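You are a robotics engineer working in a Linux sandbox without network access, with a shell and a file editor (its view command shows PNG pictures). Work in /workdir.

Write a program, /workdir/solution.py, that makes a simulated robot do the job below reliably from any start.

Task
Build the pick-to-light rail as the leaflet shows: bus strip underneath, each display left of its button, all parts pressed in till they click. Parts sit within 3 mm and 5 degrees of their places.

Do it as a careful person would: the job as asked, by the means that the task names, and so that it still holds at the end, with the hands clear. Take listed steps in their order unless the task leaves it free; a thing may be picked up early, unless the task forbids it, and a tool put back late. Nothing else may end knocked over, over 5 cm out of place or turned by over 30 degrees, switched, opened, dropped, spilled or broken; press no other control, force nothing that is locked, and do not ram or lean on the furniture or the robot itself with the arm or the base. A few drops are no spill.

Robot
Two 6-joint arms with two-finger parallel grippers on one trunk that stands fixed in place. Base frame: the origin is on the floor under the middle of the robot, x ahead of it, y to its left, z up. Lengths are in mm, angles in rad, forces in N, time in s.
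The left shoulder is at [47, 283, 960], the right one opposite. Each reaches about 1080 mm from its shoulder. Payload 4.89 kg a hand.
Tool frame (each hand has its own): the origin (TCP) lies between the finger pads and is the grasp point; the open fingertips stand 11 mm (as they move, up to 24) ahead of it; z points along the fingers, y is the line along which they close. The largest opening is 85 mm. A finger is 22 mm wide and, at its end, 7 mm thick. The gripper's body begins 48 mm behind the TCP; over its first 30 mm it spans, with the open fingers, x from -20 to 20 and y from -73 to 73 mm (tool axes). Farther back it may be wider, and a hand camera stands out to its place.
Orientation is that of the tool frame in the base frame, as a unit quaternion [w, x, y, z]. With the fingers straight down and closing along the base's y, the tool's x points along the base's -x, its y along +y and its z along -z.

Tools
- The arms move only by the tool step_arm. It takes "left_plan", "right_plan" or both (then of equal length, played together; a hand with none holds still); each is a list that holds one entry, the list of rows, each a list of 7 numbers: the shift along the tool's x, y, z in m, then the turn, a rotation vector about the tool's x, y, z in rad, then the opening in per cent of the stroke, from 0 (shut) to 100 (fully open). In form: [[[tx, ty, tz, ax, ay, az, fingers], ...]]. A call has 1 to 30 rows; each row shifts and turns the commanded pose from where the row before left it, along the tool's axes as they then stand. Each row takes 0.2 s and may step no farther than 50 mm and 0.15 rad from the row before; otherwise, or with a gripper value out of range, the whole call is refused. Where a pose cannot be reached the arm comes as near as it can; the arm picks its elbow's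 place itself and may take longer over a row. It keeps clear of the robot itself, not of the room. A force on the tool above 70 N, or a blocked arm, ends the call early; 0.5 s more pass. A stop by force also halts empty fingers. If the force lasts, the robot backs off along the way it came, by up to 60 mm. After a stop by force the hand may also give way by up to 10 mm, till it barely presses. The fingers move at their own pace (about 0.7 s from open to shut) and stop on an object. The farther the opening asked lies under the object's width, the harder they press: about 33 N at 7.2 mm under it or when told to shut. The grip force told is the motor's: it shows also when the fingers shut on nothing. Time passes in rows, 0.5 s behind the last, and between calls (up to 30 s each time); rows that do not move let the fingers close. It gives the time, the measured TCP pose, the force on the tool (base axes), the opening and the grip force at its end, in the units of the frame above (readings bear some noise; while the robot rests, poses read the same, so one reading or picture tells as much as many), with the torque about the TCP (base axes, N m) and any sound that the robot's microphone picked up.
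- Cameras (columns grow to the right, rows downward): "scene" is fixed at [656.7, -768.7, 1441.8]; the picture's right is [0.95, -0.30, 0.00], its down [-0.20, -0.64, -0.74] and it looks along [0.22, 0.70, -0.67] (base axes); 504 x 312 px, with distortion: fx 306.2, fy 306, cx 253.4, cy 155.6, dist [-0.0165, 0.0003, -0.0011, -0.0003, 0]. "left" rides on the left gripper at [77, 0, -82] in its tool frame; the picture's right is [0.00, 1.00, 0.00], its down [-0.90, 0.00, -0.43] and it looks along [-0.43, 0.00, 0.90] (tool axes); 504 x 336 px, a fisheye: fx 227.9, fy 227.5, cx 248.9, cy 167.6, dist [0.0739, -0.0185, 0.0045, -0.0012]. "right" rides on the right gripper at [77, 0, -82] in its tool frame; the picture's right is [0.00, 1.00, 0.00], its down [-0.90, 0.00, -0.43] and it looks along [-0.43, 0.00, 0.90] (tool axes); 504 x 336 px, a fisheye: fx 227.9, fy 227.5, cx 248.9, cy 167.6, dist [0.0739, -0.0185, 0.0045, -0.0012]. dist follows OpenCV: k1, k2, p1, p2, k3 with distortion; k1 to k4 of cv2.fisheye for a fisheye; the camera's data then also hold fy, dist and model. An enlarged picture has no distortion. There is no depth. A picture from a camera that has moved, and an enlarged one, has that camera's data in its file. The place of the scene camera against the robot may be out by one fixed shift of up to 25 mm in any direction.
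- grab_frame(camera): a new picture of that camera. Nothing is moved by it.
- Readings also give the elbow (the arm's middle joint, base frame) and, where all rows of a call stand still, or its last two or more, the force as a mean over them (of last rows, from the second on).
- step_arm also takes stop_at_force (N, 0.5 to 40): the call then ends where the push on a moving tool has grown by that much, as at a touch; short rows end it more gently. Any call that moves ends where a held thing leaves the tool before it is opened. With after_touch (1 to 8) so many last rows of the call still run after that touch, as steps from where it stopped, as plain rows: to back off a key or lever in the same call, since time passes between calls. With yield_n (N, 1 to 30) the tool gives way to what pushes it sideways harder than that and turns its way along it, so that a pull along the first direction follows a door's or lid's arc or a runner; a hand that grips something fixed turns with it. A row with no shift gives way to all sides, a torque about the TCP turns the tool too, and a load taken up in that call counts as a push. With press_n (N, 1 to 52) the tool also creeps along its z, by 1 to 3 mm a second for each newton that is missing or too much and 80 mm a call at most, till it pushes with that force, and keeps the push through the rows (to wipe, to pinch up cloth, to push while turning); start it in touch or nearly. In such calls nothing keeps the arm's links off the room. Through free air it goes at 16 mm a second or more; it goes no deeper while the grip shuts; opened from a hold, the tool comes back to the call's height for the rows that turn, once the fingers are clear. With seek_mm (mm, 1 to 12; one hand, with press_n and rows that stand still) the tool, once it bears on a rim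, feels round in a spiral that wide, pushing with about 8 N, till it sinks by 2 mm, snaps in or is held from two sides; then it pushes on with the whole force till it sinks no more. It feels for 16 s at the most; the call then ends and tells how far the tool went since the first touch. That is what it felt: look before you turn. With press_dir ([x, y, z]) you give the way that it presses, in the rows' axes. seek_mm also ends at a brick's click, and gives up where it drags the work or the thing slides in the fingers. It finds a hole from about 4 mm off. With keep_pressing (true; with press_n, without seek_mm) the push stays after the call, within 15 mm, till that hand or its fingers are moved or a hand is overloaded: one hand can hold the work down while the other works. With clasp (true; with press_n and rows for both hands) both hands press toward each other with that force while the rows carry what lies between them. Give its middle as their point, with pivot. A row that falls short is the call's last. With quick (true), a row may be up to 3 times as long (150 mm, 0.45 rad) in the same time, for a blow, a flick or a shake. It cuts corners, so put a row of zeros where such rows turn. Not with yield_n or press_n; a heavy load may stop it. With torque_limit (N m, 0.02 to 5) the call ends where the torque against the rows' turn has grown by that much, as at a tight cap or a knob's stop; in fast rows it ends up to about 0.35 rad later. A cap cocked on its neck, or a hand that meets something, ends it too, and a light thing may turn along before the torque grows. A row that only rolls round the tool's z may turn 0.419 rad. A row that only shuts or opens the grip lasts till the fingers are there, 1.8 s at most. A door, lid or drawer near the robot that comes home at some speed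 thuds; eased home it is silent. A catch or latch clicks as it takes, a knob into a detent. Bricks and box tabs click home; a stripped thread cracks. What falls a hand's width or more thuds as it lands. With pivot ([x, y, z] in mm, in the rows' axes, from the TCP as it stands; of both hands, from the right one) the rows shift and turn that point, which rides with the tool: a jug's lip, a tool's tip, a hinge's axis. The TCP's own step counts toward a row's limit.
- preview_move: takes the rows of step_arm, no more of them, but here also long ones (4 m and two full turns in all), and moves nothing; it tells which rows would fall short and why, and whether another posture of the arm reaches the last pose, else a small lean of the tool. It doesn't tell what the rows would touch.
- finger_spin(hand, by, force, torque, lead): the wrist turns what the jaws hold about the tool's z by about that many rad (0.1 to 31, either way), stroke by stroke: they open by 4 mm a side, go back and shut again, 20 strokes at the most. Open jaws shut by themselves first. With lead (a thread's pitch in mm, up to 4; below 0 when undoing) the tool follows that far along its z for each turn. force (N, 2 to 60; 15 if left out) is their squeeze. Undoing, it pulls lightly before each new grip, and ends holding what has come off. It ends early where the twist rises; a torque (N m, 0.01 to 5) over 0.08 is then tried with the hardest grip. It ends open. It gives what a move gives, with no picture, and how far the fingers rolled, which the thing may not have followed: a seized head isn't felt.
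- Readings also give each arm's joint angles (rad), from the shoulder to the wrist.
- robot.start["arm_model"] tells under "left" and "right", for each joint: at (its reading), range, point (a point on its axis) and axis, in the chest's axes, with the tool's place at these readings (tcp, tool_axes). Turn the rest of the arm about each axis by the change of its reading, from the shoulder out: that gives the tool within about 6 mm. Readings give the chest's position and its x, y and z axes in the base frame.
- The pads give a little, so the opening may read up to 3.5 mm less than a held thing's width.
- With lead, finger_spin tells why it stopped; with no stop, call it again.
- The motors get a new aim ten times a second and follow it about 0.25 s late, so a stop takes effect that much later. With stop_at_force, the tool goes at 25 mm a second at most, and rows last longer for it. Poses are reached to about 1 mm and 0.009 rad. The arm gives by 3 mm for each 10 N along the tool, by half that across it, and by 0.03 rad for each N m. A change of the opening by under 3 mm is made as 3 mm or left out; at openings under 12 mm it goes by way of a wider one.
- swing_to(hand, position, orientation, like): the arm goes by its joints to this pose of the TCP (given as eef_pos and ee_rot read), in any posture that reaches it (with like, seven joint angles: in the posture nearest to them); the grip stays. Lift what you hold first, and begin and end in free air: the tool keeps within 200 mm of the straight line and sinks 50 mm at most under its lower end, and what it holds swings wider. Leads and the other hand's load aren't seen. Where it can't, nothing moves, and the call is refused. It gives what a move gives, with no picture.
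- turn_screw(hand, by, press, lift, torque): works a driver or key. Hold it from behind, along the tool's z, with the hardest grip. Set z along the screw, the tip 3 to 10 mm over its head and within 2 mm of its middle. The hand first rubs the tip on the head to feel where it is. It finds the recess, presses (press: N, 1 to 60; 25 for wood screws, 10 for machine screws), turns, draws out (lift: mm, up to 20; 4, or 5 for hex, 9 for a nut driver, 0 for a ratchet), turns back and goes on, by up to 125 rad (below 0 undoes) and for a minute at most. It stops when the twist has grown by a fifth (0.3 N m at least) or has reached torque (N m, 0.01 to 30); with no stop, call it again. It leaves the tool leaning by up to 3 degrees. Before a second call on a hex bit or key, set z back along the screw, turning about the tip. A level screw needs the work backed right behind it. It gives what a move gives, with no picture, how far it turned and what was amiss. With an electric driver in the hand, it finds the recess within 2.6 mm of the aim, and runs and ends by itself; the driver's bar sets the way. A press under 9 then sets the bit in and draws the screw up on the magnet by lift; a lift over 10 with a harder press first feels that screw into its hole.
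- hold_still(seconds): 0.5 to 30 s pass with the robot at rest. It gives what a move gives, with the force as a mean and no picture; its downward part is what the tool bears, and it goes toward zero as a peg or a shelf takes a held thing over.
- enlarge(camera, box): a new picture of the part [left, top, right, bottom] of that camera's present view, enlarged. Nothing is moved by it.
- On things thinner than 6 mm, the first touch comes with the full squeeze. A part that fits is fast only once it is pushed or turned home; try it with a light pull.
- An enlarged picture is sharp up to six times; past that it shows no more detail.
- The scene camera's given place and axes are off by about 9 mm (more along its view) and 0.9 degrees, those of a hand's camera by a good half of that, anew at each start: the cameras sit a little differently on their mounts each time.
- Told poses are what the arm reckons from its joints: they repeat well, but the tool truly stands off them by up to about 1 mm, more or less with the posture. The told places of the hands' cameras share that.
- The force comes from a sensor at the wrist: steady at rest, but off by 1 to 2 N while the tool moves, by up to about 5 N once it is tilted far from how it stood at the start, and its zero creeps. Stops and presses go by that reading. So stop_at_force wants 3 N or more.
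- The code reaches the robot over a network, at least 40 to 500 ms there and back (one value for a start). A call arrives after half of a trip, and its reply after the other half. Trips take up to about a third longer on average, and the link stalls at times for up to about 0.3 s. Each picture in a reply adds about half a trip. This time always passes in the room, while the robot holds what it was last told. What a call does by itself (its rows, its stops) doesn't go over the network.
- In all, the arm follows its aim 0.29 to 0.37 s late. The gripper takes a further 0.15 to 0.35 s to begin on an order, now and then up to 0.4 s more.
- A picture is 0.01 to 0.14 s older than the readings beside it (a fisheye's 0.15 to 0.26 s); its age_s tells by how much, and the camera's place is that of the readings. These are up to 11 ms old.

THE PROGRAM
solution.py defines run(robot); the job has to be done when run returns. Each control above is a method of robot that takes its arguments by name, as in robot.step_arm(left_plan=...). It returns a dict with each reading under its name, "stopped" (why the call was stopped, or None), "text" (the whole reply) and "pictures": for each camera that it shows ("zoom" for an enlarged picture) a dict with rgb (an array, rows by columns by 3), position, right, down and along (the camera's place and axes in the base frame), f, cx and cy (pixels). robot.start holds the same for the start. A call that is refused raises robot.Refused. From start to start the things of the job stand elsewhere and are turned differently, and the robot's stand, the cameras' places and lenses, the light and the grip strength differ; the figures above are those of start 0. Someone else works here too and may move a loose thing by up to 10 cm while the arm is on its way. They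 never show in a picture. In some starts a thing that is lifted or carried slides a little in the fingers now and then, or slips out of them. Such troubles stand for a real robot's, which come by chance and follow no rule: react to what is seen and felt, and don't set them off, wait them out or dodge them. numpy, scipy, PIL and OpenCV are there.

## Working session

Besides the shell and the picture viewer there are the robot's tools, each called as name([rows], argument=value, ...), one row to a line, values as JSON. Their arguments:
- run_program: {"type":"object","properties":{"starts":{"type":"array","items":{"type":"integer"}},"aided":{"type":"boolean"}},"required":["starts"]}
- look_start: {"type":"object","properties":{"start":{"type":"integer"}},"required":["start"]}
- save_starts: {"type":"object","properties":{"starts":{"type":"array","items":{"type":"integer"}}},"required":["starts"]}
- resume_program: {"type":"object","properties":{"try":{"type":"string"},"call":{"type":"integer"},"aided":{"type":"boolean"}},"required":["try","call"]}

Start 0 reads:
clock: 0.0
left_eef_pos: [683.4, 227.3, 986.2]
left_ee_rot: [0.0, 0.0, 1.0, 0.0]
left_force: [0.0, 0.0, 0.0]
left_ft_torque: [0.0, 0.0, 0.0]
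left_opening: 85.2
left_finger_force: 0.1
left_joint angles: [0.093, 0.401, 0.0, 1.487, 1.888, 1.571, 0.093]
left_elbow: [224.8, 398.0, 1351.0]
right_eef_pos: [614.2, -387.8, 1030.5]
right_ee_rot: [0.0, 0.0, 1.0, -0.001]
right_force: [0.0, 0.0, 0.0]
right_ft_torque: [0.0, 0.0, 0.0]
right_opening: 85.2
right_finger_force: 0.0
right_joint angles: [-0.185, 0.147, 0.0, 1.703, 1.85, 1.573, -0.185]
right_elbow: [122.0, -425.0, 1380.1]
chest position: [0.1, 0.1, 960.0]
chest axes: [[1.0, -0.0004, 0.0], [0.0004, 1.0, 0.0], [0.0, 0.0, 1.0]]
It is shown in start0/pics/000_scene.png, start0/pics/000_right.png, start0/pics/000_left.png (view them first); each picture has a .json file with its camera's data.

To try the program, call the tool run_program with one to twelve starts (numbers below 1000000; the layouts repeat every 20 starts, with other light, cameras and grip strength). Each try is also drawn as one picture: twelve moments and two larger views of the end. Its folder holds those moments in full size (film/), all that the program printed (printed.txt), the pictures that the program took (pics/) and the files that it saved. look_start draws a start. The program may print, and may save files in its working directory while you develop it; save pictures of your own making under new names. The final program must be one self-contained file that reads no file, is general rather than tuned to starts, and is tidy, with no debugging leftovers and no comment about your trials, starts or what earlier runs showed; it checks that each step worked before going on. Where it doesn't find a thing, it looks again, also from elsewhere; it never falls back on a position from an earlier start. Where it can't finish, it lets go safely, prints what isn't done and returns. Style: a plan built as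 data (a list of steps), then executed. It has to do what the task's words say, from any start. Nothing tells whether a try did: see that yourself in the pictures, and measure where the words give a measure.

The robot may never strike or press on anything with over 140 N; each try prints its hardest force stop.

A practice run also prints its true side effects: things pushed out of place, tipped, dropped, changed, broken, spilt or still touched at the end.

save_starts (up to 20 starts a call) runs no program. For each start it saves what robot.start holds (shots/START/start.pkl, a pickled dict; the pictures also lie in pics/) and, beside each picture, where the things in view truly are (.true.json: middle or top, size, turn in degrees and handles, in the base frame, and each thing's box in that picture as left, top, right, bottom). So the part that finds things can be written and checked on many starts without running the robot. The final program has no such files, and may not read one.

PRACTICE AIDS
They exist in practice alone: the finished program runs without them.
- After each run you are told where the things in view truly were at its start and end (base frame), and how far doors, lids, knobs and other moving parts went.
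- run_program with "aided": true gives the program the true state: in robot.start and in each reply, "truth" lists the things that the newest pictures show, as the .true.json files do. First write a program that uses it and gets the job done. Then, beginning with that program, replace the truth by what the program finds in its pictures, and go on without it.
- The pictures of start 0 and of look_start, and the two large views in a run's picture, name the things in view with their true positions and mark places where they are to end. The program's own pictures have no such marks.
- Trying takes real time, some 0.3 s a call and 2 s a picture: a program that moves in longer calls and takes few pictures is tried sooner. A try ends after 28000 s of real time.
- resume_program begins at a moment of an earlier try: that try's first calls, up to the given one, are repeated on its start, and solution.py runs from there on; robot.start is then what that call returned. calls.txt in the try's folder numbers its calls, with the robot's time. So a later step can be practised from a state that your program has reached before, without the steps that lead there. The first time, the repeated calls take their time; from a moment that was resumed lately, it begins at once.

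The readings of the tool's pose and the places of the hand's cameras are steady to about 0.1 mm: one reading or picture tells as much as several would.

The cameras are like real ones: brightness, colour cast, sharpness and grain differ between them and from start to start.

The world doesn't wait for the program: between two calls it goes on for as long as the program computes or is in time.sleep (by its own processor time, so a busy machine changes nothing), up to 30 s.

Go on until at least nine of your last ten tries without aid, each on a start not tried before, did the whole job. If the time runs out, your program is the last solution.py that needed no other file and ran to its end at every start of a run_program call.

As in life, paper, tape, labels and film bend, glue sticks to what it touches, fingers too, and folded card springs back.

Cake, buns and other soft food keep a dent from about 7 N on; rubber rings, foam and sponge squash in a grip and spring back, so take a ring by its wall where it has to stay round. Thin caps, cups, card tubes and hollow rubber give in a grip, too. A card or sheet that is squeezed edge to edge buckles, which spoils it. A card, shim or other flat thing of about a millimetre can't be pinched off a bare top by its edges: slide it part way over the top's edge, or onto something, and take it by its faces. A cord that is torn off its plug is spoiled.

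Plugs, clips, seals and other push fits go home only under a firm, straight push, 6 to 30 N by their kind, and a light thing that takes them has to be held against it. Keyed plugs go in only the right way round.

```bash
cd /workdir; ls -laR . | head -50; cat start0/pics/*.json; nproc; python3 --version
```

```text
.:
total 16
drwxr-xr-x  4 agent agent 4096 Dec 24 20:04 .
drwxr-xr-x 22 root  root  4096 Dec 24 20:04 ..
drwxr-xr-x  2 agent agent 4096 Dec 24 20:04 pics
drwxr-xr-x  3 agent agent 4096 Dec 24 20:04 start0

./pics:
total 8
drwxr-xr-x 2 agent agent 4096 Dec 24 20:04 .
drwxr-xr-x 4 agent agent 4096 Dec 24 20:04 ..

./start0:
total 12
drwxr-xr-x 3 agent agent 4096 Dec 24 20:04 .
drwxr-xr-x 4 agent agent 4096 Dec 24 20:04 ..
drwxr-xr-x 2 agent agent 4096 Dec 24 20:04 pics

./start0/pics:
total 756
drwxr-xr-x 2 agent agent   4096 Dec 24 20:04 .
drwxr-xr-x 3 agent agent   4096 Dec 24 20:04 ..
-rw-r--r-- 1 agent agent    270 Jan  1  1970 000_left.json
-rw-r--r-- 1 agent agent 256804 Jan  1  1970 000_left.png
-rw-r--r-- 1 agent agent    272 Jan  1  1970 000_right.json
-rw-r--r-- 1 agent agent 214991 Jan  1  1970 000_right.png
-rw-r--r-- 1 agent agent    273 Jan  1  1970 000_scene.json
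-rw-r--r-- 1 agent agent 274832 Jan  1  1970 000_scene.png
{"position": [606.4, 226.6, 1067.7], "right": [0.0001, 1.0, 0.0004], "down": [0.9026, -0.0003, 0.4305], "along": [0.4305, 0.0003, -0.9026], "f": 227.9, "cx": 248.9, "cy": 167.6, "fy": 227.5, "dist": [0.0739, -0.0185, 0.0045, -0.0012], "model": "fisheye", "age_s": 0.159}{"position": [537.1, -387.7, 1111.7], "right": [0.0003, 1.0, -0.0018], "down": [0.9022, 0.0004, 0.4312], "along": [0.4312, -0.0017, -0.9022], "f": 227.9, "cx": 248.9, "cy": 167.6, "fy": 227.5, "dist": [0.0739, -0.0185, 0.0045, -0.0012], "model": "fisheye", "age_s": 0.201}{"position": [656.7, -768.7, 1441.8], "right": [0.9529, -0.3034, 0.0], "down": [-0.2047, -0.643, -0.738], "along": [0.2239, 0.7032, -0.6748], "f": 306.2, "cx": 253.4, "cy": 155.6, "fy": 306.0, "dist": [-0.0165, 0.0003, -0.0011, -0.0003, 0], "model": "radial", "age_s": 0.1}2
Python 3.13.15
```

View /workdir/start0/pics/000_scene.png

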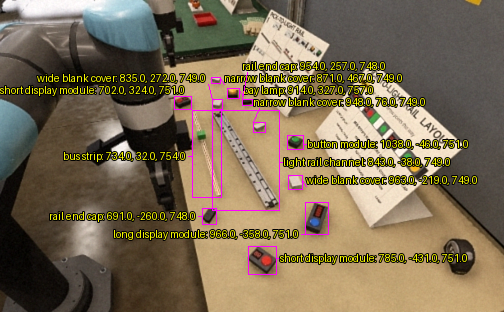

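View /workdir/start0/pics/000_left.png

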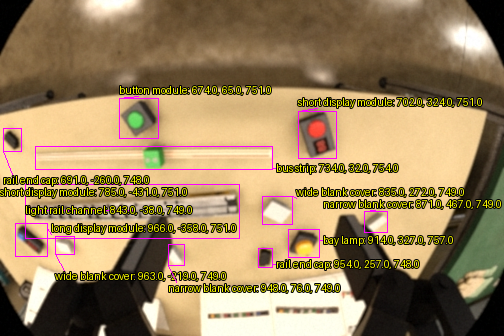

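View /workdir/start0/pics/000_right.png

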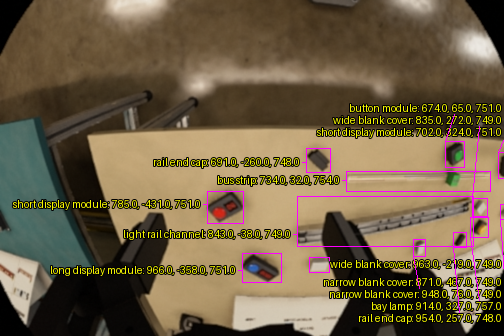

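save_starts(starts=[0,1,2,3,4,5,6,7,8,9,10,11,12,13,14,15,16,17,18,19])

```text
shots/0: start.pkl, pics/000_scene.true.json, pics/000_right.true.json, pics/000_left.true.json
shots/1: start.pkl, pics/000_scene.true.json, pics/000_right.true.json, pics/000_left.true.json
shots/2: start.pkl, pics/000_scene.true.json, pics/000_right.true.json, pics/000_left.true.json
shots/3: start.pkl, pics/000_scene.true.json, pics/000_right.true.json, pics/000_left.true.json
shots/4: start.pkl, pics/000_scene.true.json, pics/000_right.true.json, pics/000_left.true.json
shots/5: start.pkl, pics/000_scene.true.json, pics/000_right.true.json, pics/000_left.true.json
shots/6: start.pkl, pics/000_scene.true.json, pics/000_right.true.json, pics/000_left.true.json
shots/7: start.pkl, pics/000_scene.true.json, pics/000_right.true.json, pics/000_left.true.json
shots/8: start.pkl, pics/000_scene.true.json, pics/000_right.true.json, pics/000_left.true.json
shots/9: start.pkl, pics/000_scene.true.json, pics/000_right.true.json, pics/000_left.true.json
shots/10: start.pkl, pics/000_scene.true.json, pics/000_right.true.json, pics/000_left.true.json
shots/11: start.pkl, pics/000_scene.true.json, pics/000_right.true.json, pics/000_left.true.json
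shots/12: start.pkl, pics/000_scene.true.json, pics/000_right.true.json, pics/000_left.true.json
shots/13: start.pkl, pics/000_scene.true.json, pics/000_right.true.json, pics/000_left.true.json
shots/14: start.pkl, pics/000_scene.true.json, pics/000_right.true.json, pics/000_left.true.json
shots/15: start.pkl, pics/000_scene.true.json, pics/000_right.true.json, pics/000_left.true.json
shots/16: start.pkl, pics/000_scene.true.json, pics/000_right.true.json, pics/000_left.true.json
shots/17: start.pkl, pics/000_scene.true.json, pics/000_right.true.json, pics/000_left.true.json
shots/18: start.pkl, pics/000_scene.true.json, pics/000_right.true.json, pics/000_left.true.json
shots/19: start.pkl, pics/000_scene.true.json, pics/000_right.true.json, pics/000_left.true.json
```

look_start(start=1)

```text
clock: 0.0
left_eef_pos: [551.5, 100.2, 1044.9]
left_ee_rot: [0.0, 0.0, 1.0, 0.0]
left_force: [0.0, 0.0, 0.0]
left_ft_torque: [0.0, 0.0, 0.0]
left_opening: 85.1
left_finger_force: 0.0
left_joint angles: [0.346, 0.209, 0.0, 1.588, 1.799, 1.571, 0.346]
left_elbow: [141.0, 382.9, 1376.2]
right_eef_pos: [648.1, -328.5, 1055.9]
right_ee_rot: [0.0, 0.0, 1.0, 0.0]
right_force: [0.0, 0.0, 0.0]
right_ft_torque: [0.0, 0.0, 0.0]
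right_opening: 85.1
right_finger_force: 0.0
right_joint angles: [-0.072, 0.227, 0.0, 1.539, 1.766, 1.571, -0.072]
right_elbow: [156.0, -420.1, 1373.9]
chest position: [0.1, 0.1, 960.0]
chest axes: [[1.0, -0.0004, 0.0], [0.0004, 1.0, 0.0], [0.0, 0.0, 1.0]]
pictures: runs/002_start1/pics/000_scene.png, runs/002_start1/pics/000_right.png, runs/002_start1/pics/000_left.png
```

```bash
cd /workdir; ls shots/0 shots/0/pics; cat shots/0/pics/000_scene.true.json; echo; python3 -c "
import pickle
d=pickle.load(open('shots/0/start.pkl','rb'))
for k,v in d.items():
    if k=='pictures':
        for c,p in v.items(): print(c,{a:(b.shape if a=='rgb' else b) for a,b in p.items()})
    else: print(k,repr(v))
"
```

```text
shots/0:
pics
start.pkl

shots/0/pics:
000_left.json
000_left.png
000_left.true.json
000_right.json
000_right.png
000_right.true.json
000_scene.json
000_scene.png
000_scene.true.json
{"time_s": 0.0, "things": [{"name": "light rail channel", "centre": [843.0, -38.0, 749.0], "size": [491.0, 40.0, 18.0], "yaw": -84.0, "tilt": 0, "foot_top_z": [740.0, 758.0], "box": [212, 110, 279, 210]}, {"name": "bus strip", "centre": [734.0, 32.0, 754.0], "size": [455.0, 28.0, 28.0], "yaw": -90.0, "tilt": 0, "foot_top_z": [740.0, 768.0], "box": [192, 110, 221, 197]}, {"name": "rail end cap", "centre": [691.0, -260.0, 748.0], "size": [15.0, 40.0, 23.0], "yaw": 138.0, "tilt": 90, "foot_top_z": [740.0, 755.0], "box": [202, 208, 216, 224]}, {"name": "long display module", "centre": [966.0, -358.0, 751.0], "size": [83.0, 40.0, 23.0], "yaw": -132.0, "tilt": 0, "foot_top_z": [740.0, 763.0], "box": [305, 202, 328, 234]}, {"name": "narrow blank cover", "centre": [871.0, 467.0, 749.0], "size": [20.0, 40.0, 19.0], "yaw": -136.0, "tilt": 0, "foot_top_z": [740.0, 759.0], "box": [211, 77, 220, 83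]}, {"name": "short display module", "centre": [702.0, 324.0, 751.0], "size": [57.0, 40.0, 23.0], "yaw": -158.0, "tilt": 0, "foot_top_z": [740.0, 763.0], "box": [174, 96, 191, 109]}, {"name": "wide blank cover", "centre": [963.0, -219.0, 749.0], "size": [30.0, 40.0, 19.0], "yaw": -3.0, "tilt": 0, "foot_top_z": [740.0, 759.0], "box": [288, 175, 302, 189]}, {"name": "button module", "centre": [1038.0, -46.0, 751.0], "size": [37.0, 40.0, 23.0], "yaw": -144.0, "tilt": 0, "foot_top_z": [740.0, 763.0], "box": [287, 135, 303, 149]}, {"name": "narrow blank cover", "centre": [948.0, 76.0, 749.0], "size": [20.0, 40.0, 19.0], "yaw": -71.0, "tilt": 0, "foot_top_z": [740.0, 759.0], "box": [253, 122, 265, 132]}, {"name": "short display module", "centre": [785.0, -431.0, 751.0], "size": [57.0, 40.0, 23.0], "yaw": -56.0, "tilt": 0, "foot_top_z": [740.0, 763.0], "box": [248, 246, 276, 274]}, {"name": "wide blank cover", "centre": [835.0, 272.0, 749.0], "size": [30.0, 40.0, 19.0], "yaw": -31.0, "tilt": 0, "foot_top_z": [740.0, 759.0], "box": [212, 99, 222, 109]}, {"name": "button module", "centre": [674.0, 65.0, 751.0], "size": [37.0, 40.0, 23.0], "yaw": 119.0, "tilt": 0, "foot_top_z": [740.0, 763.0]}, {"name": "bay lamp", "centre": [914.0, 327.0, 757.0], "size": [45.0, 40.0, 34.0], "yaw": 162.0, "tilt": 0, "foot_top_z": [740.0, 774.0], "box": [227, 88, 239, 98]}, {"name": "rail end cap", "centre": [954.0, 257.0, 748.0], "size": [15.0, 40.0, 23.0], "yaw": 86.0, "tilt": 90, "foot_top_z": [740.0, 755.0], "box": [242, 99, 252, 105]}]}
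stopped None
text 'clock: 0.0\nleft_eef_pos: [683.4, 227.3, 986.2]\nleft_ee_rot: [0.0, 0.0, 1.0, 0.0]\nleft_force: [0.0, 0.0, 0.0]\nleft_ft_torque: [0.0, 0.0, 0.0]\nleft_opening: 85.2\nleft_finger_force: 0.1\nleft_joint angles: [0.093, 0.401, 0.0, 1.487, 1.888, 1.571, 0.093]\nleft_elbow: [224.8, 398.0, 1351.0]\nright_eef_pos: [614.2, -387.8, 1030.5]\nright_ee_rot: [0.0, 0.0, 1.0, -0.001]\nright_force: [0.0, 0.0, 0.0]\nright_ft_torque: [0.0, 0.0, 0.0]\nright_opening: 85.2\nright_finger_force: 0.0\nright_joint angles: [-0.185, 0.147, 0.0, 1.703, 1.85, 1.573, -0.185]\nright_elbow: [122.0, -425.0, 1380.1]\nchest position: [0.1, 0.1, 960.0]\nchest axes: [[1.0, -0.0004, 0.0], [0.0004, 1.0, 0.0], [0.0, 0.0, 1.0]]'
clock 0.0
left_eef_pos [683.4, 227.3, 986.2]
left_ee_rot [0.0, 0.0, 1.0, 0.0]
left_force [0.0, 0.0, 0.0]
left_ft_torque [0.0, 0.0, 0.0]
left_opening 85.2
left_finger_force 0.1
left_joint angles [0.093, 0.401, 0.0, 1.487, 1.888, 1.571, 0.093]
left_elbow [224.8, 398.0, 1351.0]
right_eef_pos [614.2, -387.8, 1030.5]
right_ee_rot [0.0, 0.0, 1.0, -0.001]
right_force [0.0, 0.0, 0.0]
right_ft_torque [0.0, 0.0, 0.0]
right_opening 85.2
right_finger_force 0.0
right_joint angles [-0.185, 0.147, 0.0, 1.703, 1.85, 1.573, -0.185]
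right_elbow [122.0, -425.0, 1380.1]
chest position [0.1, 0.1, 960.0]
chest axes [[1.0, -0.0004, 0.0], [0.0004, 1.0, 0.0], [0.0, 0.0, 1.0]]
scene {'position': array([ 656.7, -768.7, 1441.8]), 'right': array([ 0.9529, -0.3034,  0.    ]), 'down': array([-0.2047, -0.643 , -0.738 ]), 'along': array([ 0.2239,  0.7032, -0.6748]), 'f': 306.2, 'cx': 253.4, 'cy': 155.6, 'fy': 306.0, 'dist': array([-0.0165,  0.0003, -0.0011, -0.0003,  0.    ]), 'model': 'radial', 'age_s': 0.1, 'rgb': (312, 504, 3)}
right {'position': array([ 537.1, -387.7, 1111.7]), 'right': array([ 3.0e-04,  1.0e+00, -1.8e-03]), 'down': array([9.022e-01, 4.000e-04, 4.312e-01]), 'along': array([ 0.4312, -0.0017, -0.9022]), 'f': 227.9, 'cx': 248.9, 'cy': 167.6, 'fy': 227.5, 'dist': array([ 0.0739, -0.0185,  0.0045, -0.0012]), 'model': 'fisheye', 'age_s': 0.201, 'rgb': (336, 504, 3)}
left {'position': array([ 606.4,  226.6, 1067.7]), 'right': array([1.e-04, 1.e+00, 4.e-04]), 'down': array([ 9.026e-01, -3.000e-04,  4.305e-01]), 'along': array([ 4.305e-01,  3.000e-04, -9.026e-01]), 'f': 227.9, 'cx': 248.9, 'cy': 167.6, 'fy': 227.5, 'dist': array([ 0.0739, -0.0185,  0.0045, -0.0012]), 'model': 'fisheye', 'age_s': 0.159, 'rgb': (336, 504, 3)}
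arm_model {'left': {'at': [0.09268, 0.40212, 0.0, 1.48685, 1.88827, 1.57115, 0.09285], 'range': [[-2.96706, 2.96706], [-1.65806, 1.95477], [0.0, 0.0], [0.03491, 2.86234], [-1.15192, 4.76475], [-2.96706, 2.96706], [-3.05433, 3.05433]], 'point': [[60.0, 420.0, 0.0], [47.2, 282.6, 0.0], [47.2, 282.6, 0.0], [225.0, 397.6, 391.1], [595.7, 363.1, 268.5], [583.9, 236.7, 268.5], [683.4, 227.5, 168.4]], 'axis': [[0.0, 0.0, -1.0], [0.0926, 0.9957, 0.0], [0.0, 0.0, 0.0], [0.0926, 0.9957, 0.0], [-0.0926, -0.9957, 0.0], [0.9957, -0.0926, -0.0007], [0.0007, -0.0005, 1.0]], 'slides': [False, False, False, False, False, False, False], 'tcp': [683.3, 227.5, 26.3], 'tool_axes': [[-1.0, -0.0002, 0.0007], [-0.0002, 1.0, 0.0005], [-0.0007, 0.0005, -1.0]]}, 'right': {'at': [-0.18466, 0.14643, 0.0, 1.70362, 1.85092, 1.57254, -0.18483], 'range': [[-2.96706, 2.96706], [-1.65806, 1.95477], [0.0, 0.0], [0.03491, 2.86234], [-1.15192, 4.76475], [-2.96706, 2.96706], [-3.05433, 3.05433]], 'point': [[60.0, -420.0, 0.0], [85.4, -284.3, 0.0], [85.4, -284.3, 0.0], [122.3, -424.5, 420.4], [492.7, -493.7, 312.4], [516.0, -368.9, 312.4], [614.3, -387.4, 212.4]], 'axis': [[0.0, 0.0, 1.0], [0.1837, 0.983, 0.0], [0.0, 0.0, 0.0], [0.1837, 0.983, 0.0], [-0.1837, -0.983, 0.0], [-0.983, 0.1837, -0.0007], [0.0004, -0.0018, -1.0]], 'slides': [False, False, False, False, False, False, False], 'tcp': [614.4, -387.7, 70.4], 'tool_axes': [[-1.0, -0.0001, -0.0004], [-0.0001, 1.0, -0.0018], [0.0004, -0.0018, -1.0]]}}
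```

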